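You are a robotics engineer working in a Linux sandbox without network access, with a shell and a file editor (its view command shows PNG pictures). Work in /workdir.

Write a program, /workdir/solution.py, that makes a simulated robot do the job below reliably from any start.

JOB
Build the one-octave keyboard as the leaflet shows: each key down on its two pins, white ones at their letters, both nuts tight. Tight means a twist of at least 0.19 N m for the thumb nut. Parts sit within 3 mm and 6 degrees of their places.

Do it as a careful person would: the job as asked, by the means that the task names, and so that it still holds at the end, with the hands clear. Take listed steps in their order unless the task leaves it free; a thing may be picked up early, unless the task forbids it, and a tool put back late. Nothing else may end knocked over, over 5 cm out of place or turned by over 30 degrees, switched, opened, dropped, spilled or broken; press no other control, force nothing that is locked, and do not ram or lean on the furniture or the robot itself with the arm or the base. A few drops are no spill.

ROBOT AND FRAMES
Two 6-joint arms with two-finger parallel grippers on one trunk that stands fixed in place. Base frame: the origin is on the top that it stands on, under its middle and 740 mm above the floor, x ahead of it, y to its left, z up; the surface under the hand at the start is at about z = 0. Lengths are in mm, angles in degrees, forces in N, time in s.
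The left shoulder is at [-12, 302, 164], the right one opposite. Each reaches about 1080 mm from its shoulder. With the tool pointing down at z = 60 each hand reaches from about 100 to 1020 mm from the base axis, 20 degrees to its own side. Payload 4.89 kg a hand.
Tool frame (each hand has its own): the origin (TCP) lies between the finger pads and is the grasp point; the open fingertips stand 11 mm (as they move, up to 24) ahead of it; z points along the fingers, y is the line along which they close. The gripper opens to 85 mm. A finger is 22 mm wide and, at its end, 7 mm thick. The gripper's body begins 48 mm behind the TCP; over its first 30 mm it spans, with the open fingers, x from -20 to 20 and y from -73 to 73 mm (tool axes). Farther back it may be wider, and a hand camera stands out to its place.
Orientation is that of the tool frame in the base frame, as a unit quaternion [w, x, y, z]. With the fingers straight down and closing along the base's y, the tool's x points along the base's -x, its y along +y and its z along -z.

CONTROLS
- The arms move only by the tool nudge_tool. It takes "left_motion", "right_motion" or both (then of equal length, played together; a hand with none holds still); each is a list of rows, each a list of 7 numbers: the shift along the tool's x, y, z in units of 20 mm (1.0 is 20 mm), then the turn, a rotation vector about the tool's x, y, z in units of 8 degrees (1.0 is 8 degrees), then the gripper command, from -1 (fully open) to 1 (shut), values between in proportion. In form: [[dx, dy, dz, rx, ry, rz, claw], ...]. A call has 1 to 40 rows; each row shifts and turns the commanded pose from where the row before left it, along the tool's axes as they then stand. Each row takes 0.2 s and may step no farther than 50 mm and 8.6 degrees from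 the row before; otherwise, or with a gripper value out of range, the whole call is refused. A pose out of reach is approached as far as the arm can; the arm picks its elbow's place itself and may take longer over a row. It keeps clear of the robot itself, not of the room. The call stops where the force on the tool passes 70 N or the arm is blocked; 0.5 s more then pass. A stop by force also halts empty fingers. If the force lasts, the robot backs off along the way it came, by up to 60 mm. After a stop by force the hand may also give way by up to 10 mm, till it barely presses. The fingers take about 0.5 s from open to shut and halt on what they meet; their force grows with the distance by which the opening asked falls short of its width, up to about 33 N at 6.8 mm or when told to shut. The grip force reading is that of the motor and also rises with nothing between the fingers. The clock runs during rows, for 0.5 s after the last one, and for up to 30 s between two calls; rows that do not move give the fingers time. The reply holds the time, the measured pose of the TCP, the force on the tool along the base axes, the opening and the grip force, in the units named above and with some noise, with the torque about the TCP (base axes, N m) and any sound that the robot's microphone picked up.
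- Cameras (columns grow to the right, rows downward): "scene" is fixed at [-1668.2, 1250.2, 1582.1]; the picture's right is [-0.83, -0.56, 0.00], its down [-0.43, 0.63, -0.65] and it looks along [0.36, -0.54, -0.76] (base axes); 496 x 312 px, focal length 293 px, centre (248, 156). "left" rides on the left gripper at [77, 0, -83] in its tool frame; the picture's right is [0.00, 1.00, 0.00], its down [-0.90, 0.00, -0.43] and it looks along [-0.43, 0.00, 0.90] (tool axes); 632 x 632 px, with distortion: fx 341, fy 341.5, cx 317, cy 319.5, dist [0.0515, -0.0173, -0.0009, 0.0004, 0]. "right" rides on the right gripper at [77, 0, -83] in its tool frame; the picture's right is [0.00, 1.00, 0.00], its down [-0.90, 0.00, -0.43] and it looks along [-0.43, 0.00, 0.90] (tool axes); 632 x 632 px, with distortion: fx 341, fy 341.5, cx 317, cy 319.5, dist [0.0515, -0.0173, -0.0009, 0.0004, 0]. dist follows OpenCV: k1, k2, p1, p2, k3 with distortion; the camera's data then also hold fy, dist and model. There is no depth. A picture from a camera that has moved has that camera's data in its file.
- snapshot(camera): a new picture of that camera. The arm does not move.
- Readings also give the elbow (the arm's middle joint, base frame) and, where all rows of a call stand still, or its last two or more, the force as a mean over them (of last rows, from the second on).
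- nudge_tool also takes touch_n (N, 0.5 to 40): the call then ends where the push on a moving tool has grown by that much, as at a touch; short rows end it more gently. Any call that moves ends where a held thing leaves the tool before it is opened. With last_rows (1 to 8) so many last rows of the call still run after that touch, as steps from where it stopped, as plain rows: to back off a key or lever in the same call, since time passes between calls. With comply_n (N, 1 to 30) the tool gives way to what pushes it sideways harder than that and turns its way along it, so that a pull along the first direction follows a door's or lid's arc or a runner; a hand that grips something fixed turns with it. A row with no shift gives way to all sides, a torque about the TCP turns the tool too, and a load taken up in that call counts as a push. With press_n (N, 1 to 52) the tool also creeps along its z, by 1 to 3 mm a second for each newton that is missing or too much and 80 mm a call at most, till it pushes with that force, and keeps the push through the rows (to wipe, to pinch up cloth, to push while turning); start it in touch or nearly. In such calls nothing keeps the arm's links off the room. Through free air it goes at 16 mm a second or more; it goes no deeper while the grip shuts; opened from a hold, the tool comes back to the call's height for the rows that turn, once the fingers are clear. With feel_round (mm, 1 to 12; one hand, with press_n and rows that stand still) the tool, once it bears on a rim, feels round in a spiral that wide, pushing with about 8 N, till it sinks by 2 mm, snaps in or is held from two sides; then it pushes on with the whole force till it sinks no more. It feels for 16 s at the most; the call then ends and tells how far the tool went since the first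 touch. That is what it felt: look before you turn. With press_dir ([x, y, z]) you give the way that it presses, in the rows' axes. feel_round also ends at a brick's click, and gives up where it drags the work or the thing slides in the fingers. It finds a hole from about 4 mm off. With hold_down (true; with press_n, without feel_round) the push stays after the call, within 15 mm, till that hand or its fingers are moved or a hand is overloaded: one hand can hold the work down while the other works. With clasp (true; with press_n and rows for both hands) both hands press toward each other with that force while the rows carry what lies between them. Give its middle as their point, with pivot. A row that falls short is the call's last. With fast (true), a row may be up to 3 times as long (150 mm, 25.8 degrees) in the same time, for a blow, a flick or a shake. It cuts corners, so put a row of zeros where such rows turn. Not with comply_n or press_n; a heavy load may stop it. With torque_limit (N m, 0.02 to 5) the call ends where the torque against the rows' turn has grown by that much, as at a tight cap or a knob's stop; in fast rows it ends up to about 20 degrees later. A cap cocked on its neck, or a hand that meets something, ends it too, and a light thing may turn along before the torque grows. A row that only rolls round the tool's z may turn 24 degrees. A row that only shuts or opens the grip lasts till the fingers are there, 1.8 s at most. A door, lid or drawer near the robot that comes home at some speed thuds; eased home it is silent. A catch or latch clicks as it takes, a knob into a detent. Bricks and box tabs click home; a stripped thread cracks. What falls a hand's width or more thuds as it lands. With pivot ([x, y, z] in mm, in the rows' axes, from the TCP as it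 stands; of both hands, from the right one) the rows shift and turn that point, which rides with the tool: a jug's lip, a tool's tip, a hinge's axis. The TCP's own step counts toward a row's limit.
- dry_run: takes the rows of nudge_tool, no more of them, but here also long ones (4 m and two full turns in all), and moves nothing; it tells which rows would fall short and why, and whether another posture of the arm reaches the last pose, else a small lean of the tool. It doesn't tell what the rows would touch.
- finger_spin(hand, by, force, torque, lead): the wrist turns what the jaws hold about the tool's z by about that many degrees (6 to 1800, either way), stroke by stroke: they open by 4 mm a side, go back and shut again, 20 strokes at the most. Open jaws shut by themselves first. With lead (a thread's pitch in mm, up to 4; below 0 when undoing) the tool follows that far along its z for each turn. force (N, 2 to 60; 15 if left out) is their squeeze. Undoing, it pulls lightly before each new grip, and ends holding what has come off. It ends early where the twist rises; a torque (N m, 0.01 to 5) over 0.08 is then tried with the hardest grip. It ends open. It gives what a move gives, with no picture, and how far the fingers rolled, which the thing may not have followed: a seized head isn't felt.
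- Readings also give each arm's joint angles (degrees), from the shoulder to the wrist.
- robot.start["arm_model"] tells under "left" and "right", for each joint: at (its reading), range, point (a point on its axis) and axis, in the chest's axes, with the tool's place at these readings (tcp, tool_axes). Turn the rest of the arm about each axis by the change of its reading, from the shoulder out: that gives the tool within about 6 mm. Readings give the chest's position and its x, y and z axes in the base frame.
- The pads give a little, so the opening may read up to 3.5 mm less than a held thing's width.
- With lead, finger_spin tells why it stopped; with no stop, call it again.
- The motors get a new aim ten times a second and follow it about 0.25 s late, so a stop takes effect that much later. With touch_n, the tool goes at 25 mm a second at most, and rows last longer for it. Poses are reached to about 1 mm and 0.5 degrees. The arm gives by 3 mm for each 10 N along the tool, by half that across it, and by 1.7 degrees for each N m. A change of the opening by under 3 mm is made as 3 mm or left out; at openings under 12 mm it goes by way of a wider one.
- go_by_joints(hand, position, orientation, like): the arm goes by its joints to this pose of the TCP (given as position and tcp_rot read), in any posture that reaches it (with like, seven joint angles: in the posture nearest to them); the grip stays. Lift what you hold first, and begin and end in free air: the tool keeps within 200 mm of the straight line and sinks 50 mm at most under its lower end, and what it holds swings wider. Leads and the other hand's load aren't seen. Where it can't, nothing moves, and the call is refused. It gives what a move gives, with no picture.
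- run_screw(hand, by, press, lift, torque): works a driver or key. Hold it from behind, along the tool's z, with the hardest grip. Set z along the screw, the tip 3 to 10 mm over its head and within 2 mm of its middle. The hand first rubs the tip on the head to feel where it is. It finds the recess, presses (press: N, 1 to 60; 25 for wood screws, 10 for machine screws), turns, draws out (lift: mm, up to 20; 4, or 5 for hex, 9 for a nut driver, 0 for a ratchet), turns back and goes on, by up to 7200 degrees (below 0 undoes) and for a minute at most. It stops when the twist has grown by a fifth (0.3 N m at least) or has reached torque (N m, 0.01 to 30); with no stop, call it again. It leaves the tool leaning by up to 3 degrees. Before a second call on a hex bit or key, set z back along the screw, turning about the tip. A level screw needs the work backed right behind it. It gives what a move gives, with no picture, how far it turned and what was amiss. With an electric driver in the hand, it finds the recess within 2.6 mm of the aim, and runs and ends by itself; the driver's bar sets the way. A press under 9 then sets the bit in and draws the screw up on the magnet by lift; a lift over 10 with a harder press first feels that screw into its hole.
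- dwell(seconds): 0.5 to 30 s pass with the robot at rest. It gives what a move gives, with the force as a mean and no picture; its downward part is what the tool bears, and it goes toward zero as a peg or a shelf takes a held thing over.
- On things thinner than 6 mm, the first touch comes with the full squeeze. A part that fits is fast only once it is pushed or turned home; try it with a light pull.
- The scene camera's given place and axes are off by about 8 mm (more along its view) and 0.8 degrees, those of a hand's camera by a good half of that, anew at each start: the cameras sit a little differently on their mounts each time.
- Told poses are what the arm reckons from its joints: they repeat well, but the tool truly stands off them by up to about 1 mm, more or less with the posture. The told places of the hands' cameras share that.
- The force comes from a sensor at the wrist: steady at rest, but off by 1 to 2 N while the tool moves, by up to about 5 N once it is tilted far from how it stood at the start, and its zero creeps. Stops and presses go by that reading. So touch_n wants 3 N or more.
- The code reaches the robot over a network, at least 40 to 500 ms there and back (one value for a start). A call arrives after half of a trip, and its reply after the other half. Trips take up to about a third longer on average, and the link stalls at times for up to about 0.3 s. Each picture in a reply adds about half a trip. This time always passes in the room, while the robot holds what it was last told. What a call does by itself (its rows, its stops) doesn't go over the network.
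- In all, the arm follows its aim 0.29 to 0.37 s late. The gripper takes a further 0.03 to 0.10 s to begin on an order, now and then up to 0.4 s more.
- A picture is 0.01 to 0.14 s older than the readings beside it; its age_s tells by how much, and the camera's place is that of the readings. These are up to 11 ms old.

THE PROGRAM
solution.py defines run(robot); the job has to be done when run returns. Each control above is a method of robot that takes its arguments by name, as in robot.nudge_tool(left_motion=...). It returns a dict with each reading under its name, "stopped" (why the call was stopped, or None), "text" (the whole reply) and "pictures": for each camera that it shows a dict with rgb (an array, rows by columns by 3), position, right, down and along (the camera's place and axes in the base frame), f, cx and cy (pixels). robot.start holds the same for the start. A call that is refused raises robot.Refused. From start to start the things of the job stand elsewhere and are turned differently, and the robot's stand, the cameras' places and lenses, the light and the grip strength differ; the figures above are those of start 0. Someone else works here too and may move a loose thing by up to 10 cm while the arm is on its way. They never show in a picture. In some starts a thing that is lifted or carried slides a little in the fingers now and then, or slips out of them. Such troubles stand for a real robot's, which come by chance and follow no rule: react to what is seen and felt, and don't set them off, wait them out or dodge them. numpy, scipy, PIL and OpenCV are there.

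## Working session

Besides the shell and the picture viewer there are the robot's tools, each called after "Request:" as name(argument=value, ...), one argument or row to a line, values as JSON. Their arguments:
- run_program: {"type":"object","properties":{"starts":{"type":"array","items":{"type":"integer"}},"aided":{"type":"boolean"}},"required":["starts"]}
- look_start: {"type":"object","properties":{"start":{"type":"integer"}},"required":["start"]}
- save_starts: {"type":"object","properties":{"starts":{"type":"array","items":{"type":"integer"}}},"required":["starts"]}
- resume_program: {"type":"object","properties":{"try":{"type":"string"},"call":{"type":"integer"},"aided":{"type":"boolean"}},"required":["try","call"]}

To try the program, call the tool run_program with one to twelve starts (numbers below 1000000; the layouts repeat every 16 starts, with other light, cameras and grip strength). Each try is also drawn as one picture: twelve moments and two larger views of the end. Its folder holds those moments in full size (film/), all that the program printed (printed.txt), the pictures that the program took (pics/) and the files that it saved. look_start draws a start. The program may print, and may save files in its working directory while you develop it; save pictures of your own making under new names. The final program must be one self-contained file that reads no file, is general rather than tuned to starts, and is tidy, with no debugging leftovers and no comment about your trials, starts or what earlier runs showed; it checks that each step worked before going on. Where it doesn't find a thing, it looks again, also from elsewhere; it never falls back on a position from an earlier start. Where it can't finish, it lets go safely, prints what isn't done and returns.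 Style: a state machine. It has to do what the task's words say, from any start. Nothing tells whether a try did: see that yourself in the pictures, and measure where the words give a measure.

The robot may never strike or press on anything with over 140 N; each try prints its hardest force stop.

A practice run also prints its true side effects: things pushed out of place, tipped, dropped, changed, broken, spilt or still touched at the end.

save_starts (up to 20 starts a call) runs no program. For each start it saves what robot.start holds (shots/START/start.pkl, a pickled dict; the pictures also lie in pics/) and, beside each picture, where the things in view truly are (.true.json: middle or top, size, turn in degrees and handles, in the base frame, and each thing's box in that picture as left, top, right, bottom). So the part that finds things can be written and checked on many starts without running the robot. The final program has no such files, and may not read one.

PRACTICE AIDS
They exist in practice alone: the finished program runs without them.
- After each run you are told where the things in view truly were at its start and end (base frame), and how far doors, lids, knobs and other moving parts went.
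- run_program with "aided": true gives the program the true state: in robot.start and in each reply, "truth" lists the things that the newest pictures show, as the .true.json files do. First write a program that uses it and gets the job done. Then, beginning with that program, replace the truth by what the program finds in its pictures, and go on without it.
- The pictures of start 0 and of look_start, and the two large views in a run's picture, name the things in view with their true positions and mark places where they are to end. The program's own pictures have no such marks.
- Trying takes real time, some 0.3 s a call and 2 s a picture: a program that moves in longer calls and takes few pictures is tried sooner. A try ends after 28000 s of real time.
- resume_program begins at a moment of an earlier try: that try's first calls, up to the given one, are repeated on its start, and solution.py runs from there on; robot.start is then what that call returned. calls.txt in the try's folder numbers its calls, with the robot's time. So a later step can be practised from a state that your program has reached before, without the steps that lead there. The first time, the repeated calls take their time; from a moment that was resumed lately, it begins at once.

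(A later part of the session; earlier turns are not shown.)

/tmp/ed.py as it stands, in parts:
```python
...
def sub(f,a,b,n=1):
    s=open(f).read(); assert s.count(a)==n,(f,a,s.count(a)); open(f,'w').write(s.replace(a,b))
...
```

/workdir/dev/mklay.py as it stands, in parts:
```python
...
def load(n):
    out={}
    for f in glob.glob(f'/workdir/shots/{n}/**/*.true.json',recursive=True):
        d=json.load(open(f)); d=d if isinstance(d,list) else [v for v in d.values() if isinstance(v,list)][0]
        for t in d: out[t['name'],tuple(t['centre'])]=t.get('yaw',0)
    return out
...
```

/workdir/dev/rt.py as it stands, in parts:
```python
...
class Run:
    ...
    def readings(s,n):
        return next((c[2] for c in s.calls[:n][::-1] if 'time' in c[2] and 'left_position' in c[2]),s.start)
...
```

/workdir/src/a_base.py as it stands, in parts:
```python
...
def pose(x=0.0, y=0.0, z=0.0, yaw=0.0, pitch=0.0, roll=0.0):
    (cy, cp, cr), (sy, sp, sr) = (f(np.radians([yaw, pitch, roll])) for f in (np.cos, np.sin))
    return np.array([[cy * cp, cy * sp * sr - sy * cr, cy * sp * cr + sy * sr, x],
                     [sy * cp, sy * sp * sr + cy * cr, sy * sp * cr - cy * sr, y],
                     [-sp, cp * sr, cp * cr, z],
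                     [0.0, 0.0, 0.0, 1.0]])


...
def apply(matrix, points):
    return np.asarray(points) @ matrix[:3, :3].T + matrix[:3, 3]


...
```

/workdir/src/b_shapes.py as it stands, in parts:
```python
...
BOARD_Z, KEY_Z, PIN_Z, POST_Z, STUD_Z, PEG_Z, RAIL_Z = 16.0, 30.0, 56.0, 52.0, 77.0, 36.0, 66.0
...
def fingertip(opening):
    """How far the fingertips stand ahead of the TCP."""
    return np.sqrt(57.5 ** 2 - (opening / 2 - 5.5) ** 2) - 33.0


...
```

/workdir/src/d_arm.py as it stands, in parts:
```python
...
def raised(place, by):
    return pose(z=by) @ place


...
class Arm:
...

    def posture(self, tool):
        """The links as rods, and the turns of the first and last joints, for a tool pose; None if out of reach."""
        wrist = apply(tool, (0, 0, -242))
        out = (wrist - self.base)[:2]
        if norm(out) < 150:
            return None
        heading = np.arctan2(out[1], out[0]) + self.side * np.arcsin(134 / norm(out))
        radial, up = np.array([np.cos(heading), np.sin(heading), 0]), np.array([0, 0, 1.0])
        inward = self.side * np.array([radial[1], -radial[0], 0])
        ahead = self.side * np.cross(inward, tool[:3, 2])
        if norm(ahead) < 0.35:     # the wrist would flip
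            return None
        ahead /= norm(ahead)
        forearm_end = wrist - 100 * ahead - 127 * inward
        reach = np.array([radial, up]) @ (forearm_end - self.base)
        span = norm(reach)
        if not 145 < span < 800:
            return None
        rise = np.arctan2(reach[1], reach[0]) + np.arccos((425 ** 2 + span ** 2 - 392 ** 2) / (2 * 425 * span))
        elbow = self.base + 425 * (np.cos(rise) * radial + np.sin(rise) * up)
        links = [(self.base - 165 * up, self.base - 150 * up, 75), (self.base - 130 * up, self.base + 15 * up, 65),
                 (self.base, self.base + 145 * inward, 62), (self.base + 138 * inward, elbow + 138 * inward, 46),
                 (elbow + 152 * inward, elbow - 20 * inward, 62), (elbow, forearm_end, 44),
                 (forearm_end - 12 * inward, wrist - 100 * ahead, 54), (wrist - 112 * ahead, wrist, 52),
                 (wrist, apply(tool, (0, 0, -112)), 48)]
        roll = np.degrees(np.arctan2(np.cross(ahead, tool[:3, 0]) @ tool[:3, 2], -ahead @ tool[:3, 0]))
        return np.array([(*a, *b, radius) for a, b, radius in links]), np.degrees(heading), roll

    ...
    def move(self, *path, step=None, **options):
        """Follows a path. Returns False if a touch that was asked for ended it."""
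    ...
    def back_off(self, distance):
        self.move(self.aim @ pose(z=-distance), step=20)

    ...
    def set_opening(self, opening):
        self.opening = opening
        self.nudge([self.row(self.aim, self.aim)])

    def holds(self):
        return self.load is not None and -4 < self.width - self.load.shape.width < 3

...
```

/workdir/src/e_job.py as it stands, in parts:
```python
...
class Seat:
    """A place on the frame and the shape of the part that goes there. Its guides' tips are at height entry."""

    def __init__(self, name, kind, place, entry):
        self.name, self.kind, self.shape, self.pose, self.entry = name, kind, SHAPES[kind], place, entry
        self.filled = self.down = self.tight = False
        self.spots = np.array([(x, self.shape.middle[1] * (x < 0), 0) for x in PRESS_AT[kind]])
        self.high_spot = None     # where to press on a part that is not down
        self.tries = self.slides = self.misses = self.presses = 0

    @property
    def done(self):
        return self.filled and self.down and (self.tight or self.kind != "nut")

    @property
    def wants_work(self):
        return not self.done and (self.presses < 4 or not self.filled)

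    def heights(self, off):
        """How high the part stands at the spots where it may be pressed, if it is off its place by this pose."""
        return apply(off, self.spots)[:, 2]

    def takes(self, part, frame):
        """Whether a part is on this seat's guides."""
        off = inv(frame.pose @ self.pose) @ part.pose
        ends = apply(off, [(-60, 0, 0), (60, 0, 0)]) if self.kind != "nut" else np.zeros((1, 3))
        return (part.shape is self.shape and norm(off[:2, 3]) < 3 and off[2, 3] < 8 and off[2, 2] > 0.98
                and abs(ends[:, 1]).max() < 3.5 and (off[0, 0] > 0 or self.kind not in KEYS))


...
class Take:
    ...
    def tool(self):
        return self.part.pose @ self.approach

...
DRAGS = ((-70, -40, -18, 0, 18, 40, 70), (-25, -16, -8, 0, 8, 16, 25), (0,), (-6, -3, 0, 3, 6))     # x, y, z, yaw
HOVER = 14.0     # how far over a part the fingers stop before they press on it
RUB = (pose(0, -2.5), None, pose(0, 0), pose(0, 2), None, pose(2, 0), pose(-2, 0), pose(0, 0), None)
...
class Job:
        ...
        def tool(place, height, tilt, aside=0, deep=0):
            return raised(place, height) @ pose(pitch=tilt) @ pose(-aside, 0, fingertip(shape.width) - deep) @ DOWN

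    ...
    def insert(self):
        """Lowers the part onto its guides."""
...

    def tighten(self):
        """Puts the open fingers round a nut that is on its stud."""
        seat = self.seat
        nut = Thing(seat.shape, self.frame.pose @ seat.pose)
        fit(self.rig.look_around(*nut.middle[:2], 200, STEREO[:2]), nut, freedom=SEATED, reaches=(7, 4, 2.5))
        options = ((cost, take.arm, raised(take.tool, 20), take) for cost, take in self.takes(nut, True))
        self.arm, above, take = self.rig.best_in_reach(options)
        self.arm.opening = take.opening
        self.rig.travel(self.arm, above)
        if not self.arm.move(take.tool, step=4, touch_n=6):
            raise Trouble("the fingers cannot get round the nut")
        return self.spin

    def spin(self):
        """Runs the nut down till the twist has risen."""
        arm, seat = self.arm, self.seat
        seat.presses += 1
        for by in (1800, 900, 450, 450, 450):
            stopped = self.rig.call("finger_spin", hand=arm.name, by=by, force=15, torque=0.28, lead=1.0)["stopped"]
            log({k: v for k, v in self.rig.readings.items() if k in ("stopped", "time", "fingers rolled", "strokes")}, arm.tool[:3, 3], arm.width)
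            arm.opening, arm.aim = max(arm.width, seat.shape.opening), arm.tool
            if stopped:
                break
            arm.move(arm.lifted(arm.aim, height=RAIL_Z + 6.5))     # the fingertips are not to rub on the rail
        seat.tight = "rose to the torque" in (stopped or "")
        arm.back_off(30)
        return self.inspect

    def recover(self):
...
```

```bash
cd /workdir; sed -e "s/\[('key frame', //" runs/026_start620/printed.txt | cut -c1-170 | head -70; grep -h "thumb nut" runs/024_start620/*.txt | head -2 | cut -c1-100
```

```text
TRUTH 0 [346.0, -277.0, 39.0], -91.0), ('stop rail', [391.0, -278.0, 60.0], -91.0), ('thumb nut', [389.0, -378.0, 73.0], 90.0)]
back 1241.9 [389.0, -378.3, 93.7] [0.2, -0.6, 0.3] -0.01 38.8 23.4 None
shut 1243.3 [389.2, -377.9, 94.6] [1.0, 2.0, 0.2] -0.15 25.5 23.5 None
slow 1250.3 [389.5, -377.6, 94.5] [-0.1, 0.3, -0.2] 0.0 25.5 83.6 None
open 1251.8 [389.5, -377.6, 94.5] [0.5, 0.1, 0.2] -0.02 37.5 83.6 None
TRUTH slow [346.0, -277.0, 39.0], -91.0), ('stop rail', [391.0, -278.0, 60.0], -91.0), ('thumb nut', [389.0, -378.0, 73.0], 89.0)]
shut 1256.6 [388.4, -377.7, 94.9] [1.2, 2.2, 1.1] -0.09 25.5 23.8 None
slow 1263.6 [389.2, -377.6, 94.6] [4.1, 0.0, 0.1] 0.02 25.5 83.7 None
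open 1265.4 [389.2, -377.6, 94.5] [0.3, -0.3, -0.2] -0.03 37.5 83.7 None
TRUTH slow [345.0, -278.0, 39.0], -91.0), ('stop rail', [391.0, -278.0, 60.0], -91.0), ('thumb nut', [389.0, -378.0, 73.0], 88.0)]
shut 1270.1 [389.4, -378.3, 94.5] [-1.0, -2.1, 0.2] 0.02 25.5 23.9 None
mid 1272.7 [389.3, -378.3, 94.4] [0.3, -0.1, -0.1] -0.05 25.2 87.6 None
open 1274.1 [389.3, -378.3, 94.4] [0.2, 0.2, -0.2] -0.04 38.5 87.6 None
TRUTH mid [345.0, -278.0, 39.0], -91.0), ('stop rail', [391.0, -278.0, 60.0], -91.0), ('thumb nut', [389.0, -378.0, 73.0], 88.0)]
shut 1278.9 [388.1, -377.9, 94.1] [0.4, 0.3, 0.1] -0.02 25.5 23.7 None
quick 1280.7 [389.3, -377.7, 94.2] [3.2, -1.8, -0.1] 0.09 25.2 120.0 None
open 1282.0 [388.4, -377.4, 94.0] [0.1, 0.0, -0.1] -0.03 38.5 119.6 None
TRUTH quick [345.0, -278.0, 39.0], -91.0), ('stop rail', [391.0, -278.0, 60.0], -91.0), ('thumb nut', [388.0, -379.0, 73.0], 88.0)]
shut 1286.9 [389.1, -378.4, 94.8] [-1.2, -2.1, 0.0] 0.0 25.5 23.8 None
quick 1288.7 [389.5, -377.9, 94.7] [0.1, -0.2, -0.2] 0.06 25.2 119.6 None
open 1290.1 [389.5, -377.9, 94.6] [0.2, -0.1, -0.2] -0.02 38.5 119.6 None
TRUTH quick [345.0, -278.0, 39.0], -91.0), ('stop rail', [391.0, -278.0, 60.0], -91.0), ('thumb nut', [388.0, -379.0, 73.0], 88.0)]
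shut 1295.0 [388.4, -377.9, 94.8] [-0.9, -1.7, 0.1] 0.0 25.5 23.7 None
fast 1296.9 [389.4, -377.9, 95.1] [2.8, -2.6, -0.1] 0.2 25.5 125.3 None
open 1298.7 [389.3, -377.9, 95.1] [-0.4, -0.4, 0.3] -0.02 38.0 125.5 None
TRUTH fast [345.0, -278.0, 39.0], -91.0), ('stop rail', [391.0, -278.0, 60.0], -91.0), ('thumb nut', [388.0, -379.0, 73.0], 88.0)]
shut 1304.0 [389.2, -378.8, 94.6] [-0.8, 0.4, 0.0] -0.1 25.5 23.7 None
row 1 steps farther than a row can; nothing moved
open 1305.8 [389.2, -378.8, 94.5] [-0.1, -0.2, -0.2] -0.02 38.0 23.7 None
TRUTH faster [345.0, -278.0, 39.0], -91.0), ('stop rail', [391.0, -278.0, 60.0], -91.0), ('thumb nut', [388.0, -379.0, 73.0], 88.0)]
shut 1309.0 [388.2, -378.0, 94.5] [-1.6, -2.2, 0.4] 0.02 25.5 23.9 None
undo 1310.3 [389.0, -378.4, 94.4] [0.4, -3.8, -0.3] -0.04 25.5 -24.0 None
TRUTH undone [345.0, -278.0, 39.0], -91.0), ('stop rail', [390.0, -278.0, 60.0], -92.0), ('thumb nut', [388.0, -379.0, 73.0], 88.0)]
shut 1316.6 [388.0, -377.9, 94.1] [-0.9, -3.0, -0.1] -0.05 25.5 23.8 None
undo 1318.0 [388.2, -378.4, 94.1] [-0.8, -2.9, 0.2] -0.06 25.5 -23.9 None
TRUTH undone [345.0, -278.0, 39.0], -91.0), ('stop rail', [390.0, -278.0, 60.0], -91.0), ('thumb nut', [388.0, -379.0, 73.0], 90.0)]
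shut 1326.7 [389.7, -378.6, 95.2] [0.1, -1.5, 0.1] 0.02 25.5 -24.2 None
curve 1327.9 [389.8, -378.7, 95.1] [-0.1, -0.4, 0.3] 0.15 26.0 -20.8 None
curve 1329.1 [389.6, -378.8, 95.1] [3.2, -1.5, 0.1] 0.08 26.0 -16.3 None
curve 1330.2 [389.6, -378.6, 95.0] [0.2, -0.3, 0.0] 0.1 26.0 -12.5 None
curve 1331.4 [390.1, -378.6, 95.1] [0.3, -3.5, 0.0] 0.05 25.5 -8.7 None
TRUTH curve [345.0, -278.0, 39.0], -91.0), ('stop rail', [390.0, -278.0, 60.0], -91.0), ('thumb nut', [388.0, -379.0, 73.0], 90.0)]
curve 1333.1 [389.4, -378.7, 94.9] [-1.3, -3.6, 0.4] 0.01 25.2 -4.2 None
curve 1334.3 [389.9, -378.9, 95.0] [-0.8, -4.9, -0.5] 0.14 25.2 -0.6 None
curve 1335.5 [389.4, -378.8, 95.0] [0.6, -4.6, -0.2] 0.2 25.5 3.4 None
curve 1336.7 [389.7, -378.9, 95.0] [-0.6, -3.5, 0.1] 0.16 25.5 7.4 None
TRUTH curve [345.0, -278.0, 39.0], -91.0), ('stop rail', [390.0, -278.0, 60.0], -91.0), ('thumb nut', [388.0, -379.0, 73.0], 89.0)]
curve 1338.5 [389.3, -378.8, 94.9] [-0.6, -3.8, 0.0] 0.11 26.0 11.5 None
curve 1339.7 [389.3, -378.8, 94.8] [-1.1, -3.7, -0.2] 0.1 26.0 15.4 None
curve 1340.8 [389.3, -378.8, 94.8] [-0.8, -3.6, 0.0] 0.03 26.0 19.6 None
curve 1342.1 [389.2, -378.8, 94.8] [-1.6, -3.5, 0.2] 0.01 25.5 23.6 None
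TRUTH curve [345.0, -278.0, 39.0], -91.0), ('stop rail', [390.0, -278.0, 60.0], -91.0), ('thumb nut', [388.0, -379.0, 73.0], 89.0)]
curve 1343.8 [389.0, -378.6, 94.8] [-2.0, -3.0, -0.1] 0.07 25.2 27.5 None
curve 1344.9 [388.9, -378.2, 94.7] [-1.4, -3.8, 0.5] 0.18 25.2 31.4 None
curve 1346.1 [389.3, -378.6, 94.6] [-1.8, -4.3, 0.2] 0.16 25.5 35.3 None
curve 1347.2 [389.1, -378.3, 94.6] [-2.3, -3.3, -0.1] 0.13 26.0 39.2 None
TRUTH curve [345.0, -278.0, 39.0], -91.0), ('stop rail', [390.0, -278.0, 60.0], -91.0), ('thumb nut', [388.0, -379.0, 73.0], 89.0)]
curve 1349.0 [388.8, -377.8, 94.5] [-2.5, -2.8, 0.3] 0.12 26.0 43.5 None
curve 1350.2 [389.0, -378.3, 94.6] [-1.5, -3.6, 0.2] 0.07 26.0 47.5 None
curve 1351.3 [388.7, -377.7, 94.5] [-3.2, 1.1, 1.2] 0.02 25.5 51.8 None
curve 1352.6 [389.1, -378.5, 94.5] [-2.7, -1.2, 0.4] -0.02 25.5 55.5 None
TRUTH curve [345.0, -278.0, 39.0], -91.0), ('stop rail', [390.0, -278.0, 60.0], -91.0), ('thumb nut', [388.0, -379.0, 73.0], 89.0)]
curve 1354.4 [388.8, -377.8, 94.6] [-2.5, -2.0, 0.5] 0.11 25.2 59.2 None
curve 1355.6 [388.9, -378.1, 94.5] [0.0, -0.9, -0.3] 0.2 25.5 63.5 None
curve 1357.0 [388.8, -377.8, 94.7] [-3.3, 0.5, 1.0] 0.1 25.5 67.5 None
curve 1358.3 [388.9, -378.3, 94.6] [-3.6, -0.9, 0.3] 0.14 26.0 71.2 None
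TRUTH curve [345.0, -278.0, 39.0], -91.0), ('stop rail', [391.0, -278.0, 60.0], -91.0), ('thumb nut', [388.0, -379.0, 73.0], 88.0)]
```

```bash
cd /workdir; cat > solution.py <<'E'
import numpy as np
from scipy.spatial.transform import Rotation


def run(robot):
    o = 1 - 38 / 42.5
    last = {}
    def call(name, **kw):
        r = getattr(robot, name)(**kw); last.update(r); return r
    def roll(deg, claw, step=24, **kw):
        n = int(np.ceil(abs(deg) / step))
        return call("nudge_tool", right_motion=[[0, 0, 0, 0, 0, deg / n / 8, claw]] * n, **kw)
    def grip(claw):
        return call("nudge_tool", right_motion=[[0, 0, 0, 0, 0, 0, claw]])
    home = np.array(robot.start["right_position"])
    def centre(z):
        home[2] = z
        w, x, y, z = last["right_tcp_rot"]
        d = Rotation.from_quat([x, y, z, w]).inv().apply(home - last["right_position"]) / 20
        return call("nudge_tool", right_motion=[[*map(float, d), 0, 0, 0, o]])
    tz = lambda r: r["right_ft_torque"][2]
    roll(-150, o); centre(94.5)
    grip(1); roll(128, 1, 4); grip(o); roll(-128, o)
    for z in (97.5, 94.5, 91.8):
        zero = tz(centre(z))
        out = [tz(grip(1))] + [tz(roll(2.5, 1)) for i in range(26)]
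        print(z, last["right_position"], last["right_force"], "zero", zero, tz(grip(o)), [int(round(100 * v)) for v in out])
        roll(-65, o)
    for limit in (0.22, 0.25, 0.28, 0.31):
        for step in (3, 12):
            zero = tz(centre(92.5)); roll(-6, o); a = last["right_joint angles"][-1]
            shut = tz(grip(1))
            r = roll(66, 1, step, torque_limit=limit)
            b = last["right_joint angles"][-1]
            print(limit, step, "zero", zero, "shut", shut, "end", tz(r), "rolled", round(b - a, 1), (r["stopped"] or "")[:90])
            grip(o); roll(6 + a - b, o)
E
```

```text
(no output)
```

Request:
resume_program(
  try="024_start620",
  call=557,
)

```text
start 620: the program ran to its end; ended at 1441 s after 144 calls; force stops 0; side effects: none; picture: runs/027_start620/film.png
truly, at the start (base frame, mm): key frame middle [348.0, -278.0, 39.0], turned -91.0 degrees; note c key middle [321.0, -495.0, 9.0], turned -90.0 degrees; sharp key middle [359.0, -118.0, 15.0], turned -91.0 degrees; note d key middle [291.0, -730.0, 9.0], turned -90.0 degrees; sharp key middle [348.0, -82.0, 15.0], turned -88.0 degrees; note e key middle [337.0, -584.0, 9.0], turned -89.0 degrees; note f key middle [316.0, -443.0, 9.0], turned -88.0 degrees; sharp key middle [358.0, -41.0, 15.0], turned -92.0 degrees; note g key middle [415.0, -785.0, 9.0], turned -94.0 degrees; sharp key middle [423.0, 0.0, 15.0], turned -92.0 degrees; note a key middle [306.0, -539.0, 9.0], turned -92.0 degrees; sharp key middle [467.0, 58.0, 15.0], turned -90.0 degrees; note b key middle [399.0, -642.0, 9.0], turned -85.0 degrees; felt rail middle [37.0, -97.0, 7.0], turned -5.0 degrees; stop rail middle [484.0, 144.0, 7.0], turned -20.0 degrees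; thumb nut middle [74.0, -293.0, 7.0], turned -87.0 degrees
truly, at the end (base frame, mm): key frame middle [345.0, -278.0, 39.0], turned -91.0 degrees; note c key middle [356.0, -207.0, 39.0], turned -91.0 degrees; sharp key middle [381.0, -313.0, 45.0], turned -91.0 degrees; note d key middle [355.0, -231.0, 39.0], turned -91.0 degrees; sharp key middle [383.0, -217.0, 45.0], turned -91.0 degrees; note e key middle [356.0, -254.0, 39.0], turned -91.0 degrees; note f key middle [355.0, -277.0, 39.0], turned -91.0 degrees; sharp key middle [382.0, -245.0, 45.0], turned -91.0 degrees; note g key middle [355.0, -301.0, 39.0], turned -91.0 degrees; sharp key middle [382.0, -286.0, 45.0], turned -91.0 degrees; note a key middle [354.0, -324.0, 39.0], turned -91.0 degrees; sharp key middle [380.0, -341.0, 45.0], turned -91.0 degrees; note b key middle [354.0, -348.0, 39.0], turned -91.0 degrees; felt rail middle [465.0, -279.0, 23.0], turned -91.0 degrees; stop rail middle [390.0, -278.0, 60.0], turned -92.0 degrees; thumb nut middle [388.0, -379.0, 73.0], turned 82.0 degrees
97.5 [389.6, -377.7, 98.1] [3.4, -2.2, -0.7] zero -0.02 -0.01 [4, 17, 16, 14, 9, 6, 5, 5, 2, -2, 8, 12, 12, 16, 12, 15, 13, 6, 7, 4, 3, -2, 3, 10, 15, 18, 14]
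94.5 [389.4, -378.2, 94.4] [2.5, 2.0, 0.1] zero -0.01 -0.02 [4, 20, 20, 12, 13, 12, 8, 5, 6, 3, 2, 9, 16, 20, 18, 14, 14, 6, 12, 3, -4, 2, -3, 5, 7, 23, 19]
91.8 [389.0, -377.6, 91.6] [0.4, -0.4, -0.1] zero -0.01 -0.01 [2, 21, 19, 16, 11, 14, 9, 12, 8, 6, 0, 6, 10, 19, 22, 18, 17, 15, 7, 7, 7, 6, 3, 1, 6, 16, 22]
0.22 3 zero -0.02 shut -0.11 end -0.1 rolled 9.9 stopped in row 5 (right hand): the torque grew by the amount asked; the commanded pose is 
0.22 12 zero -0.01 shut -0.08 end -0.04 rolled 11.4 stopped in row 3 (right hand): the torque grew by the amount asked; the commanded pose is 
0.25 3 zero -0.03 shut 0.0 end -0.13 rolled 10.2 stopped in row 5 (right hand): the torque grew by the amount asked; the commanded pose is 
0.25 12 zero -0.04 shut 0.0 end -0.1 rolled 41.3 stopped in row 5 (right hand): the torque grew by the amount asked; the commanded pose is 
0.28 3 zero -0.02 shut -0.05 end -0.11 rolled 10.7 stopped in row 5 (right hand): the torque grew by the amount asked; the commanded pose is 
0.28 12 zero -0.03 shut -0.05 end -0.06 rolled 42.2 stopped in row 6 (right hand): the torque grew by the amount asked; the commanded pose is 
0.31 3 zero -0.04 shut -0.05 end -0.03 rolled 65.8 
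0.31 12 zero -0.04 shut -0.05 end 0.04 rolled 66.2
```

```bash
cd /workdir; cat runs/027_start620/printed.txt; cat dev/x_nokeys.py
```

```text
97.5 [389.6, -377.7, 98.1] [3.4, -2.2, -0.7] zero -0.02 -0.01 [4, 17, 16, 14, 9, 6, 5, 5, 2, -2, 8, 12, 12, 16, 12, 15, 13, 6, 7, 4, 3, -2, 3, 10, 15, 18, 14]
94.5 [389.4, -378.2, 94.4] [2.5, 2.0, 0.1] zero -0.01 -0.02 [4, 20, 20, 12, 13, 12, 8, 5, 6, 3, 2, 9, 16, 20, 18, 14, 14, 6, 12, 3, -4, 2, -3, 5, 7, 23, 19]
91.8 [389.0, -377.6, 91.6] [0.4, -0.4, -0.1] zero -0.01 -0.01 [2, 21, 19, 16, 11, 14, 9, 12, 8, 6, 0, 6, 10, 19, 22, 18, 17, 15, 7, 7, 7, 6, 3, 1, 6, 16, 22]
0.22 3 zero -0.02 shut -0.11 end -0.1 rolled 9.9 stopped in row 5 (right hand): the torque grew by the amount asked; the commanded pose is 
0.22 12 zero -0.01 shut -0.08 end -0.04 rolled 11.4 stopped in row 3 (right hand): the torque grew by the amount asked; the commanded pose is 
0.25 3 zero -0.03 shut 0.0 end -0.13 rolled 10.2 stopped in row 5 (right hand): the torque grew by the amount asked; the commanded pose is 
0.25 12 zero -0.04 shut 0.0 end -0.1 rolled 41.3 stopped in row 5 (right hand): the torque grew by the amount asked; the commanded pose is 
0.28 3 zero -0.02 shut -0.05 end -0.11 rolled 10.7 stopped in row 5 (right hand): the torque grew by the amount asked; the commanded pose is 
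0.28 12 zero -0.03 shut -0.05 end -0.06 rolled 42.2 stopped in row 6 (right hand): the torque grew by the amount asked; the commanded pose is 
0.31 3 zero -0.04 shut -0.05 end -0.03 rolled 65.8 
0.31 12 zero -0.04 shut -0.05 end 0.04 rolled 66.2 

_order = leaflet_order
def leaflet_order(): return [s for s in _order() if s.kind not in KEYS]
```

```bash
cd /workdir; cp -r src src_v9; cat /tmp/ed.py; cat > /tmp/e1.py <<'E'
import sys; sys.path.insert(0,'/tmp')
from ed import *
sub(J,'''        """Runs the nut down till the twist has risen."""''','''        """Runs the nut down till the twist rises."""''')
sub(J,'torque=0.28, lead','torque=0.15, lead')
sub(J,'''        seat.tight = "rose to the torque" in (stopped or "")
        arm.back_off(30)
        return self.inspect
''','''        return self.wring

    def wring(self):
        """Tightens the nut in a deep grip, by the measured twist. A grip that slips short of the aim gets more strokes."""
        arm, nut = self.arm, self.seat.shape
        start = raised(arm.aim, RAIL_Z + 2.5 + fingertip(nut.width) - arm.aim[2, 3])
        start = start @ pose(yaw=-STROKE * (arm.last_joint > 0))
        twist = 0.0
        for _ in range(5):
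            if not arm.move(raised(start, 3), start, step=4, touch_n=8):
                break
            twist = max(twist, arm.turn_hard(nut.width, STROKE, TWIST_AIM))
            if not 0.1 < twist < TWIST_AIM - 0.02:
                break
        self.seat.tight = twist >= TIGHT
        arm.back_off(30)
        return self.inspect
''')
sub(J,'''HOVER = 14.0''','''TIGHT, TWIST_AIM = 0.2, 0.29     # N m
STROKE = 60.0     # degrees: two of a nut's twelve sides
HOVER = 14.0''')
sub(A,'''    def posture(self, tool):''','''    @property
    def last_joint(self):
        return self.rig.readings[self.name + "_joint angles"][-1]

    @property
    def twist(self):
        """The reading of the torque against a roll about the tool's z."""
        return -self.tool[:3, 2] @ self.rig.readings[self.name + "_ft_torque"]

    def posture(self, tool):''')
sub(A,'''    def holds(self):''','''    def turn_hard(self, width, angle, enough):
        """Grips a thing of this width, turns it in small steps and lets go. Returns the highest twist at a halt."""
        opening, zero, twists = self.opening, self.twist, []
        self.set_opening(0)
        try:
            while len(twists) < angle / 2.5 and abs(self.width - width) < 3 and max(twists, default=zero) < zero + enough:
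                self.move(self.aim @ pose(yaw=2.5))
                twists.append(self.twist)
            log("turn", self.rig.readings[self.name + "_gripper_force"], self.tool[:3, 3], self.rig.readings[self.name + "_force"], self.last_joint, zero, [round(100 * t) for t in twists])
        finally:
            self.set_opening(opening)
        return max(twists, default=zero) - (zero + self.twist) / 2

    def holds(self):''')
E
python3 /tmp/e1.py; sed -n 1,24p src/a_base.py; grep -n "def wants_work" -B3 -A3 src/e_job.py; grep -n "def choose" -A48 src/e_job.py; grep -n "def pose" -A10 src/a_base.py
```

```text
import re
def sub(f,a,b,n=1):
    s=open(f).read(); assert s.count(a)==n,(f,a,s.count(a)); open(f,'w').write(s.replace(a,b))
J='/workdir/src/e_job.py'; A='/workdir/src/d_arm.py'; V='/workdir/src/c_vision.py'; B='/workdir/src/b_shapes.py'
"""Builds the one-octave keyboard in the leaflet's order.

Lengths are in mm, angles in degrees, poses are 4 x 4 matrices in the base frame.
Parts are found by fitting the edges of their shapes to the hand cameras' pictures.

The states of Job:
    survey -> choose                                          finds the frame and the parts
    choose -> plan -> pick -> carry -> insert -> inspect      once for each part
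    insert -> find_thread -> spin -> inspect                  for the nuts
    search, locate                                            for a part that is not where it was thought to be
    drag, hand_over, turn_over, put_down                      for a part that is hemmed in or does not lie upright
    withdraw, press, tighten                                  for a part that is not yet home
    recover, let_down                                         after a step that did not work
"""
import itertools
from contextlib import suppress
from functools import lru_cache

import cv2
import numpy as np
from scipy.spatial.transform import Rotation

# ---------------------------------------------------------------- poses

16-        return self.filled and self.down and (self.tight or self.kind != "nut")
17-
18-    @property
19:    def wants_work(self):
20-        return not self.done and (self.presses < 4 or not self.filled)
21-
22-    def heights(self, off):
357:    def choose(self):
358-        """Decides what comes next."""
359-        if not self.berths:
360-            return self.survey
361-        seat = self.seat = next((seat for seat in self.seats if seat.wants_work), None)
362-        if seat is None:
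363-            return None
364-        log("=====", seat.name, self.rig.readings["time"]); save_state(self)
365-        seat.tries += 1
366-        if seat.tries > 30 or self.rig.readings["time"] > PATIENCE:
367-            return None
368-        if self.lost:
369-            return self.locate
370-        if seat.filled:
371-            return self.tighten if seat.kind == "nut" and not seat.tight else self.inspect
372-        return self.plan if self.has(seat.kind) else self.search
373-
374-    def locate(self):
375-        """Finds a part that has fallen or has been moved."""
376-        part = self.lost[0]
377-        for dx, dy in ((0, 0), (0, -140), (0, 140), (-130, 0), (110, 0))[:dev_seeks()]:
378-            if not self.lacks(part.kind) or self.seek(part.kind, part.middle[0] + dx, part.middle[1] + dy):
379-                break
380-        self.lost.remove(part)
381-        return self.choose
382-
383-    def search(self):
384-        """Looks all over the table for a part that has not been seen."""
385-        kind, y = self.seat.kind, self.frame.pose[1, 3]
386-        spots = [(x, y + dy) for x in (330, 200) for dy in (0, -200, 200, -400, 400)] + [(450, y + 300), (450, y - 300)]
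387-        if kind in KEYS:
388-            first = [apply(part.pose, (-70, 0, 0))[:2] for part in self.loose if part.kind == "key"]
389-        else:
390-            first = [(200, -150), (200, 100), (130, -250), (130, 200)]
391-        for spot in first + spots:
392-            self.scan(*spot)
393-            if self.has(kind):
394-                return self.choose
395-        self.loose = [part for part in self.loose if part.kind != "key"]
396-        if not any(self.seek(kind, *spot) for spot in first + spots):
397-            self.seat.tries += 15
398-        return self.choose
399-
400-    def plan(self):
401-        """Chooses a hand and a grip. A part that lies astray is first laid upright on the table."""
402-        strays = sorted((part for part in self.loose if part.astray), key=lambda part: -part.middle[2])
403-        parts = strays[:1] or [part for part in self.loose if part.kind == self.seat.kind]
404-        direct = (way for part in parts if not part.astray for way in self.ways_to_seat(part))
405-        detours = ((cost, take, None) for part in parts for cost, take in self.takes(part, False))
29:def pose(x=0.0, y=0.0, z=0.0, yaw=0.0, pitch=0.0, roll=0.0):
30-    (cy, cp, cr), (sy, sp, sr) = (f(np.radians([yaw, pitch, roll])) for f in (np.cos, np.sin))
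31-    return np.array([[cy * cp, cy * sp * sr - sy * cr, cy * sp * cr + sy * sr, x],
32-                     [sy * cp, sy * sp * sr + cy * cr, sy * sp * cr - cy * sr, y],
33-                     [-sp, cp * sr, cp * cr, z],
34-                     [0.0, 0.0, 0.0, 1.0]])
35-
36-
37-def from_step(step):
38-    """The pose for six numbers: a shift and a rotation vector."""
39-    result = pose(*step[:3])
```

```bash
cd /workdir; cat > /tmp/e2.py <<'E'
import sys; sys.path.insert(0,'/tmp')
from ed import *
sub(J,'def tighten(self)','def return_to_nut(self)')
sub(J,'self.tighten if','self.return_to_nut if')
sub(J,'def wring(self)','def tighten(self)')
sub(J,'self.wring','self.tighten')
sub(J,'''        """Tightens the nut in a deep grip, by the measured twist. A grip that slips short of the aim gets more strokes."""''','''        """Tightens the nut in a deep grip and measures the twist. A grip that slips too soon gets more strokes."""''')
sub(J,'''        self.seat.tight = twist >= TIGHT
''','''        self.seat.tight = twist >= TIGHT
        print(f"The twist on {self.seat.name} is {twist:.2f} N m.")
''')
sub('/workdir/src/a_base.py','''    insert -> find_thread -> spin -> inspect                  for the nuts''','''    insert -> find_thread -> spin -> tighten -> inspect       for the nuts''')
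sub('/workdir/src/a_base.py','''    withdraw, press, tighten                                  for''','''    withdraw, press, return_to_nut                            for''')
E
python3 /tmp/e2.py; grep -n "tighten" dev/*.py | head; sh dev/build.sh dev/x_nokeys.py; python3 - <<'E'
import pickle,glob
for d in sorted(glob.glob('/workdir/runs/02[24]_start*')):
    s,calls=pickle.load(open(d+'/calls.pkl','rb'))
    print(d[-3:],''.join(kw['hand'][0] for n,kw,r in calls if n=='finger_spin'),end=' | ')
E
```

```text
400 lllrrr | 401 rrrrrr | 402 rrrrrr | 403 rrrrrrrrrrrrrrr | 404 lllrrr | 405 rrrrrr | 406 lllllrrrrr | 407 rrrrrr | 408 rrrrrr | 409 rrrrrr | 412 rrrrrr | 415 rrrrrrr | 609 rrrrrr | 610 rrrrrrrrrrrrr | 611 rrrrrr | 613 rrrrrr | 614 lllrrr | 615 rrrrrr | 616 rrrrrrrrrrrrrrrrr | 617 rrrrrrr | 618 rrrrrr | 620 rrrrrrrrrrrrrrrrrrrrrrrrr | 621 rrrrrr | 623 rrrrrrrrr | 
```

Request:
run_program(
  starts=[620,406,614,609],
)

```text
start 620: the program ran to its end; ended at 928 s after 443 calls; force stops 0; side effects: none; picture: runs/028_start620/film.png
truly, at the start (base frame, mm): key frame middle [348.0, -278.0, 39.0], turned -91.0 degrees; note c key middle [321.0, -495.0, 9.0], turned -90.0 degrees; sharp key middle [359.0, -118.0, 15.0], turned -91.0 degrees; note d key middle [291.0, -730.0, 9.0], turned -90.0 degrees; sharp key middle [348.0, -82.0, 15.0], turned -88.0 degrees; note e key middle [337.0, -584.0, 9.0], turned -89.0 degrees; note f key middle [316.0, -443.0, 9.0], turned -88.0 degrees; sharp key middle [358.0, -41.0, 15.0], turned -92.0 degrees; note g key middle [415.0, -785.0, 9.0], turned -94.0 degrees; sharp key middle [423.0, 0.0, 15.0], turned -92.0 degrees; note a key middle [306.0, -539.0, 9.0], turned -92.0 degrees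; sharp key middle [467.0, 58.0, 15.0], turned -90.0 degrees; note b key middle [399.0, -642.0, 9.0], turned -85.0 degrees; felt rail middle [37.0, -97.0, 7.0], turned -5.0 degrees; stop rail middle [484.0, 144.0, 7.0], turned -20.0 degrees; thumb nut middle [74.0, -293.0, 7.0], turned -87.0 degrees
truly, at the end (base frame, mm): key frame middle [347.0, -277.0, 39.0], turned -92.0 degrees; note c key middle [321.0, -495.0, 9.0], turned -90.0 degrees; sharp key middle [359.0, -118.0, 15.0], turned -91.0 degrees; note d key middle [291.0, -730.0, 9.0], turned -90.0 degrees; sharp key middle [348.0, -82.0, 15.0], turned -88.0 degrees; note e key middle [337.0, -584.0, 9.0], turned -89.0 degrees; note f key middle [316.0, -443.0, 9.0], turned -88.0 degrees; sharp key middle [358.0, -41.0, 15.0], turned -92.0 degrees; note g key middle [415.0, -785.0, 9.0], turned -94.0 degrees; sharp key middle [423.0, 0.0, 15.0], turned -92.0 degrees; note a key middle [306.0, -539.0, 9.0], turned -92.0 degrees; sharp key middle [467.0, 58.0, 15.0], turned -90.0 degrees; note b key middle [399.0, -642.0, 9.0], turned -85.0 degrees; felt rail middle [467.0, -281.0, 23.0], turned -92.0 degrees; stop rail middle [392.0, -278.0, 60.0], turned -92.0 degrees; thumb nut middle [388.0, -378.0, 73.0], turned -143.0 degrees
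The twist on the left nut is 0.28 N m.
The step put_down did not work: the right arm was stopped or has lost its load
The twist on the right nut is 0.26 N m.
The keyboard is built.

start 406: the program ran to its end; ended at 1588 s after 945 calls; force stops 0; side effects: none; picture: runs/028_start406/film.png
truly, at the start (base frame, mm): key frame middle [349.0, -26.0, 39.0], turned -90.0 degrees; note c key middle [273.0, -240.0, 9.0], turned -89.0 degrees; sharp key middle [381.0, 131.0, 15.0], turned -93.0 degrees; note d key middle [322.0, -450.0, 9.0], turned -87.0 degrees; sharp key middle [234.0, 173.0, 15.0], turned -89.0 degrees; note e key middle [326.0, -333.0, 9.0], turned -87.0 degrees; note f key middle [259.0, -184.0, 9.0], turned -86.0 degrees; sharp key middle [333.0, 211.0, 15.0], turned -93.0 degrees; note g key middle [399.0, -505.0, 9.0], turned 92.0 degrees; sharp key middle [348.0, 248.0, 15.0], turned -90.0 degrees; note a key middle [321.0, -288.0, 9.0], turned -90.0 degrees; sharp key middle [246.0, 281.0, 15.0], turned 93.0 degrees; note b key middle [379.0, -392.0, 9.0], turned -87.0 degrees; felt rail middle [231.0, 362.0, 7.0], turned -3.0 degrees; stop rail middle [264.0, 410.0, 7.0], turned 179.0 degrees; keyboard leaflet middle [615.0, -54.0, 133.0], turned -89.0 degrees
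truly, at the end (base frame, mm): key frame middle [349.0, -25.0, 39.0], turned -90.0 degrees; note c key middle [273.0, -240.0, 9.0], turned -89.0 degrees; sharp key middle [381.0, 131.0, 15.0], turned -93.0 degrees; note d key middle [322.0, -450.0, 9.0], turned -87.0 degrees; note e key middle [326.0, -333.0, 9.0], turned -87.0 degrees; note f key middle [259.0, -184.0, 9.0], turned -86.0 degrees; sharp key middle [333.0, 211.0, 15.0], turned -93.0 degrees; note g key middle [399.0, -505.0, 9.0], turned 92.0 degrees; sharp key middle [348.0, 248.0, 15.0], turned -90.0 degrees; note a key middle [321.0, -288.0, 9.0], turned -90.0 degrees; sharp key middle [246.0, 281.0, 15.0], turned 93.0 degrees; note b key middle [379.0, -392.0, 9.0], turned -87.0 degrees; felt rail middle [469.0, -25.0, 23.0], turned -90.0 degrees; stop rail middle [393.0, -25.0, 60.0], turned -90.0 degrees
The step carry did not work: the part has slid in the fingers
The twist on the left nut is 0.27 N m.
The step pick did not work: the part is not where it was seen
The step pick did not work: the part is not where it was seen
The step pick did not work: the part is not where it was seen
Not done: the right nut

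start 614: the program ran to its end; ended at 627 s after 226 calls; force stops 0; side effects: none; picture: runs/028_start614/film.png
truly, at the start (base frame, mm): key frame middle [349.0, -26.0, 39.0], turned -90.0 degrees; note c key middle [273.0, -240.0, 9.0], turned -89.0 degrees; sharp key middle [381.0, 131.0, 15.0], turned -93.0 degrees; note d key middle [322.0, -450.0, 9.0], turned -87.0 degrees; note e key middle [326.0, -333.0, 9.0], turned -87.0 degrees; note f key middle [259.0, -184.0, 9.0], turned -86.0 degrees; sharp key middle [333.0, 211.0, 15.0], turned -93.0 degrees; note g key middle [399.0, -505.0, 9.0], turned 92.0 degrees; sharp key middle [348.0, 248.0, 15.0], turned -90.0 degrees; note a key middle [321.0, -288.0, 9.0], turned -90.0 degrees; sharp key middle [246.0, 281.0, 15.0], turned 93.0 degrees; note b key middle [379.0, -392.0, 9.0], turned -87.0 degrees; felt rail middle [231.0, 362.0, 7.0], turned -3.0 degrees; stop rail middle [264.0, 410.0, 7.0], turned 179.0 degrees; keyboard leaflet middle [615.0, -54.0, 133.0], turned -89.0 degrees
truly, at the end (base frame, mm): key frame middle [346.0, -25.0, 39.0], turned -90.0 degrees; note c key middle [273.0, -240.0, 9.0], turned -89.0 degrees; sharp key middle [381.0, 131.0, 15.0], turned -93.0 degrees; note d key middle [322.0, -450.0, 9.0], turned -87.0 degrees; sharp key middle [234.0, 173.0, 15.0], turned -89.0 degrees; note e key middle [326.0, -333.0, 9.0], turned -87.0 degrees; note f key middle [259.0, -184.0, 9.0], turned -86.0 degrees; sharp key middle [333.0, 211.0, 15.0], turned -93.0 degrees; note g key middle [399.0, -505.0, 9.0], turned 92.0 degrees; sharp key middle [348.0, 248.0, 15.0], turned -90.0 degrees; note a key middle [321.0, -288.0, 9.0], turned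 -90.0 degrees; sharp key middle [246.0, 281.0, 15.0], turned 93.0 degrees; note b key middle [379.0, -392.0, 9.0], turned -87.0 degrees; felt rail middle [467.0, -25.0, 23.0], turned -90.0 degrees; stop rail middle [391.0, -26.0, 60.0], turned -90.0 degrees; thumb nut middle [391.0, 75.0, 73.0], turned 117.0 degrees
The step carry did not work: the part has slid in the fingers
The step pick did not work: the part is not where it was seen
The twist on the left nut is 0.33 N m.
The twist on the right nut is 0.30 N m.
The keyboard is built.

start 609: the program ran to its end; ended at 636 s after 285 calls; force stops 0; side effects: none; picture: runs/028_start609/film.png
truly, at the start (base frame, mm): key frame middle [299.0, -296.0, 39.0], turned -90.0 degrees; note c key middle [335.0, -486.0, 9.0], turned -90.0 degrees; sharp key middle [250.0, -137.0, 15.0], turned 83.0 degrees; note d key middle [195.0, -699.0, 9.0], turned -82.0 degrees; sharp key middle [302.0, -80.0, 15.0], turned -92.0 degrees; note e key middle [335.0, -588.0, 9.0], turned -90.0 degrees; note f key middle [321.0, -445.0, 9.0], turned -90.0 degrees; sharp key middle [364.0, -35.0, 15.0], turned -90.0 degrees; note g key middle [345.0, -765.0, 9.0], turned 91.0 degrees; sharp key middle [184.0, 4.0, 15.0], turned -87.0 degrees; note a key middle [254.0, -544.0, 9.0], turned -88.0 degrees; sharp key middle [418.0, 28.0, 15.0], turned -91.0 degrees; note b key middle [337.0, -633.0, 9.0], turned -89.0 degrees; felt rail middle [266.0, 105.0, 7.0], turned 164.0 degrees; stop rail middle [281.0, 177.0, 7.0], turned -3.0 degrees; keyboard leaflet middle [622.0, -278.0, 133.0], turned -91.0 degrees
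truly, at the end (base frame, mm): key frame middle [297.0, -296.0, 39.0], turned -90.0 degrees; note c key middle [335.0, -486.0, 9.0], turned -90.0 degrees; sharp key middle [250.0, -137.0, 15.0], turned 83.0 degrees; note d key middle [195.0, -699.0, 9.0], turned -82.0 degrees; sharp key middle [302.0, -80.0, 15.0], turned -92.0 degrees; note e key middle [335.0, -588.0, 9.0], turned -90.0 degrees; note f key middle [321.0, -445.0, 9.0], turned -90.0 degrees; sharp key middle [364.0, -35.0, 15.0], turned -90.0 degrees; note g key middle [345.0, -765.0, 9.0], turned 91.0 degrees; sharp key middle [184.0, 4.0, 15.0], turned -87.0 degrees; note a key middle [254.0, -544.0, 9.0], turned -88.0 degrees; sharp key middle [418.0, 28.0, 15.0], turned -91.0 degrees; note b key middle [337.0, -633.0, 9.0], turned -89.0 degrees; felt rail middle [417.0, -296.0, 23.0], turned -90.0 degrees; stop rail middle [343.0, -296.0, 60.0], turned -90.0 degrees; thumb nut middle [342.0, -196.0, 73.0], turned 75.0 degrees
The step pick did not work: the right arm was stopped or has lost its load
The step pick did not work: the part is not where it was seen
The step pick did not work: the part is not where it was seen
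The step carry did not work: the part has slid in the fingers
The twist on the left nut is 0.31 N m.
The twist on the right nut is 0.33 N m.
The keyboard is built.
```

```bash
cd /workdir; for s in 620 406 614 609; do echo == $s; cat runs/028_start$s/printed.txt; grep -E "'stopped'|turn|TROUBLE|check the .* nut|stopped:" runs/028_start$s/log.txt | cut -c1-230; done
```

```text
== 620
The twist on the left nut is 0.28 N m.
The step put_down did not work: the right arm was stopped or has lost its load
The twist on the right nut is 0.26 N m.
The keyboard is built.
129 stopped: stopped in row 4 (right hand): the force on the tool changed by as much as was asked; the commanded pose now lies on the row's line, as far along as the tool got
130 {'stopped': None, 'time': 263.2, 'fingers rolled': 1030.0, 'strokes': 7} [ 393.  -177.4   98.7] 38.5
132 {'stopped': None, 'time': 324.4, 'fingers rolled': 900.0, 'strokes': 6} [ 392.3 -176.8   95.5] 38.5
134 {'stopped': 'the twist at the wrist rose to the torque asked for', 'time': 359.4, 'fingers rolled': 230.0, 'strokes': 4} [ 392.1 -176.5   94.6] 38.5
160 turn 20.0 [ 392.  -176.    92.1] [0.6, -0.7, -2.9] 36.1 -0.0 [20, 22, 20, 15, 13, 11, 8, 4, 11, 4, 4, 12, 14, 16, 20, 19, 18, 17, 13, 10, 9, 7, 4, 4]
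187 turn 20.2 [ 392.  -176.8   92.6] [0.0, 0.3, -2.7] 35.9 -0.01 [13, 14, 25, 20, 16, 16, 8, 14, 10, 10, 5, 2, 8, 4, 20, 19, 21, 21, 13, 10, 11, 9, 6, 4]
214 turn 19.9 [ 392.2 -176.1   93.3] [0.6, -0.2, 0.2] 36.0 -0.01 [-2, 5, 17, 20, 14, 19, 15, 12, 6, 6, 6, -3, 0, 0, 9, 19, 19, 16, 15, 13, 9, 7, 9, 1]
241 turn 19.5 [ 392.7 -176.3   91.6] [-0.2, 0.6, -3.4] 35.9 -0.01 [3, 5, 2, 18, 26, 19, 16, 18, 11, 11, 11, 5, 3, -2, 10, 13, 24, 21, 17, 17, 15, 12, 12, 2]
251 check the left nut 0.96 1.0 [-0.27 -0.04  1.06 -0.03  0.13  0.  ] [1.06]
263 stopped: stopped in row 13 (right hand): the held thing left the tool; the commanded pose is now the measured one
263 TROUBLE the right arm was stopped or has lost its load
292 stopped: stopped in row 4 (right hand): the force on the tool changed by as much as was asked; the commanded pose now lies on the row's line, as far along as the tool got
293 {'stopped': None, 'time': 641.0, 'fingers rolled': 1070.0, 'strokes': 7} [ 391.4 -377.8   96.6] 38.5
295 {'stopped': None, 'time': 702.1, 'fingers rolled': 900.0, 'strokes': 6} [ 391.2 -378.1   93.1] 38.5
297 {'stopped': 'the twist at the wrist rose to the torque asked for', 'time': 736.1, 'fingers rolled': 182.0, 'strokes': 4} [ 390.9 -378.4   95.2] 38.5
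323 turn 19.8 [ 390.4 -378.7   91.9] [-0.1, -0.7, -3.0] 1.3 -0.01 [21, 6, 20, 18, 15, 15, 10, 10, 6, 5, 4, 0, 10, 17, 21, 16, 19, 14, 13, 11, 7, 4, -6, 1]
350 turn 19.4 [ 391.4 -379.4   92.9] [0.4, -4.7, -0.3] 1.0 -0.03 [4, 10, 18, 20, 18, 16, 12, 12, 10, 6, 6, 1, 0, 9, 18, 20, 13, 15, 13, 12, 6, 7, 6, 4]
377 turn 19.9 [ 390.9 -379.2   93.3] [1.2, -5.3, -0.3] 1.1 -0.02 [1, 6, 13, 21, 22, 14, 13, 10, 6, 9, 5, 4, -1, 2, 14, 14, 9, 18, 12, 11, 12, 9, 7, 5]
404 turn 19.4 [ 391.  -377.1   92.3] [-0.1, -0.5, -0.5] 1.6 -0.01 [3, 6, 7, 14, 24, 20, 15, 16, 12, 7, 7, 8, 5, 3, 8, 18, 22, 19, 14, 16, 13, 11, 7, 7]
431 turn 19.6 [ 390.5 -378.2   92.5] [0.6, -0.3, -0.2] 1.1 -0.02 [3, 1, 5, 14, 22, 20, 18, 14, 14, 2, 3, 4, 5, 8, 3, -3, 4, 1, 5, 16, 20, 21, 17, 17]
441 check the right nut 0.95 1.0 [ 0.2  -0.02  0.97 -0.14  0.17 -0.  ] [0.97]
== 406
The step carry did not work: the part has slid in the fingers
The twist on the left nut is 0.27 N m.
The step pick did not work: the part is not where it was seen
The step pick did not work: the part is not where it was seen
The step pick did not work: the part is not where it was seen
Not done: the right nut
73 TROUBLE the part has slid in the fingers
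148 stopped: stopped in row 4 (left hand): the force on the tool changed by as much as was asked; the commanded pose now lies on the row's line, as far along as the tool got
150 {'stopped': None, 'time': 295.0, 'fingers rolled': 1080.0, 'strokes': 7} [392.9  74.2  96. ] 38.4
152 {'stopped': None, 'time': 357.3, 'fingers rolled': 900.0, 'strokes': 6} [391.6  75.9  93.1] 38.4
154 {'stopped': 'the twist at the wrist rose to the torque asked for', 'time': 391.7, 'fingers rolled': 181.0, 'strokes': 4} [392.   76.   95.5] 38.8
180 turn 20.8 [392.2  76.1  92.4] [0.4, -0.3, -0.6] 16.8 0.0 [24, 24, 27, 23, 20, 23, 17, 17, 15, 11, 5, 7, 2, 12, 20, 21, 22, 21, 19, 18, 8, 16, 12, 9]
190 check the left nut 0.96 1.0 [-0.58 -0.08  1.19  0.07  0.24  0.  ] [1.19]
201 TROUBLE the part is not where it was seen
232 TROUBLE the part is not where it was seen
289 TROUBLE the part is not where it was seen
== 614
The step carry did not work: the part has slid in the fingers
The step pick did not work: the part is not where it was seen
The twist on the left nut is 0.33 N m.
The twist on the right nut is 0.30 N m.
The keyboard is built.
74 TROUBLE the part has slid in the fingers
111 TROUBLE the part is not where it was seen
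164 stopped: stopped in row 5 (left hand): the force on the tool changed by as much as was asked; the commanded pose now lies on the row's line, as far along as the tool got
165 {'stopped': None, 'time': 299.7, 'fingers rolled': 1080.0, 'strokes': 7} [393.4  75.1  96.8] 38.5
167 {'stopped': None, 'time': 362.8, 'fingers rolled': 900.0, 'strokes': 6} [392.7  76.   94.1] 38.5
169 {'stopped': 'the twist at the wrist rose to the torque asked for', 'time': 397.4, 'fingers rolled': 181.0, 'strokes': 4} [392.1  76.4  94.8] 38.5
174 turn 31.5 [391.8  76.7  92.6] [-0.2, 0.2, -0.2] 70.8 -0.0 [16, 25, 32]
184 check the left nut 0.92 1.0 [-0.25  0.13  1.06  0.09 -0.01 -0.  ] [1.06]
204 stopped: stopped in row 5 (right hand): the force on the tool changed by as much as was asked; the commanded pose now lies on the row's line, as far along as the tool got
205 {'stopped': None, 'time': 510.1, 'fingers rolled': 1030.0, 'strokes': 7} [ 392.3 -124.5   97.1] 38.5
207 {'stopped': None, 'time': 573.6, 'fingers rolled': 900.0, 'strokes': 6} [ 392.1 -124.1   94.9] 38.5
209 {'stopped': 'the twist at the wrist rose to the torque asked for', 'time': 609.5, 'fingers rolled': 251.0, 'strokes': 4} [ 391.1 -125.    94.8] 38.5
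214 turn 31.7 [ 390.8 -125.2   93.1] [0.3, -0.5, -0.1] -3.1 0.0 [22, 25, 30]
224 check the right nut 0.92 1.0 [-0.7   0.44  1.64  0.12  0.06 -0.  ] [1.64]
== 609
The step pick did not work: the right arm was stopped or has lost its load
The step pick did not work: the part is not where it was seen
The step pick did not work: the part is not where it was seen
The step carry did not work: the part has slid in the fingers
The twist on the left nut is 0.31 N m.
The twist on the right nut is 0.33 N m.
The keyboard is built.
66 stopped: stopped in row 5 (right hand): the held thing left the tool; the commanded pose is now the measured one
66 TROUBLE the right arm was stopped or has lost its load
84 TROUBLE the part is not where it was seen
101 TROUBLE the part is not where it was seen
125 TROUBLE the part has slid in the fingers
226 stopped: stopped in row 4 (right hand): the force on the tool changed by as much as was asked; the commanded pose now lies on the row's line, as far along as the tool got
228 {'stopped': None, 'time': 328.2, 'fingers rolled': 1030.0, 'strokes': 7} [ 341.9 -195.7   97.1] 37.8
230 {'stopped': None, 'time': 390.9, 'fingers rolled': 900.0, 'strokes': 6} [ 342.2 -195.    94.3] 37.8
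232 {'stopped': 'the twist at the wrist rose to the torque asked for', 'time': 426.3, 'fingers rolled': 229.0, 'strokes': 4} [ 341.8 -194.9   95.3] 37.8
235 turn 41.8 [ 341.5 -194.8   92.2] [-0.4, -0.3, -0.3] -12.6 -0.01 [31]
245 check the left nut 0.94 1.0 [-0.21 -0.05  1.13  0.06  0.17  0.  ] [1.13]
264 stopped: stopped in row 5 (right hand): the force on the tool changed by as much as was asked; the commanded pose now lies on the row's line, as far along as the tool got
265 {'stopped': None, 'time': 526.6, 'fingers rolled': 1070.0, 'strokes': 7} [ 342.  -395.2   97. ] 37.8
267 {'stopped': None, 'time': 588.5, 'fingers rolled': 900.0, 'strokes': 6} [ 341.7 -395.7   93.8] 37.8
269 {'stopped': 'the twist at the wrist rose to the torque asked for', 'time': 621.8, 'fingers rolled': 203.0, 'strokes': 4} [ 341.7 -395.8   95. ] 37.8
273 turn 41.5 [ 341.9 -395.8   92.9] [0.5, -0.8, -0.2] -2.2 0.02 [28, 34]
283 check the right nut 0.92 1.0 [ 0.05 -0.04  1.01 -0.16 -0.57 -0.  ] [1.01]
```

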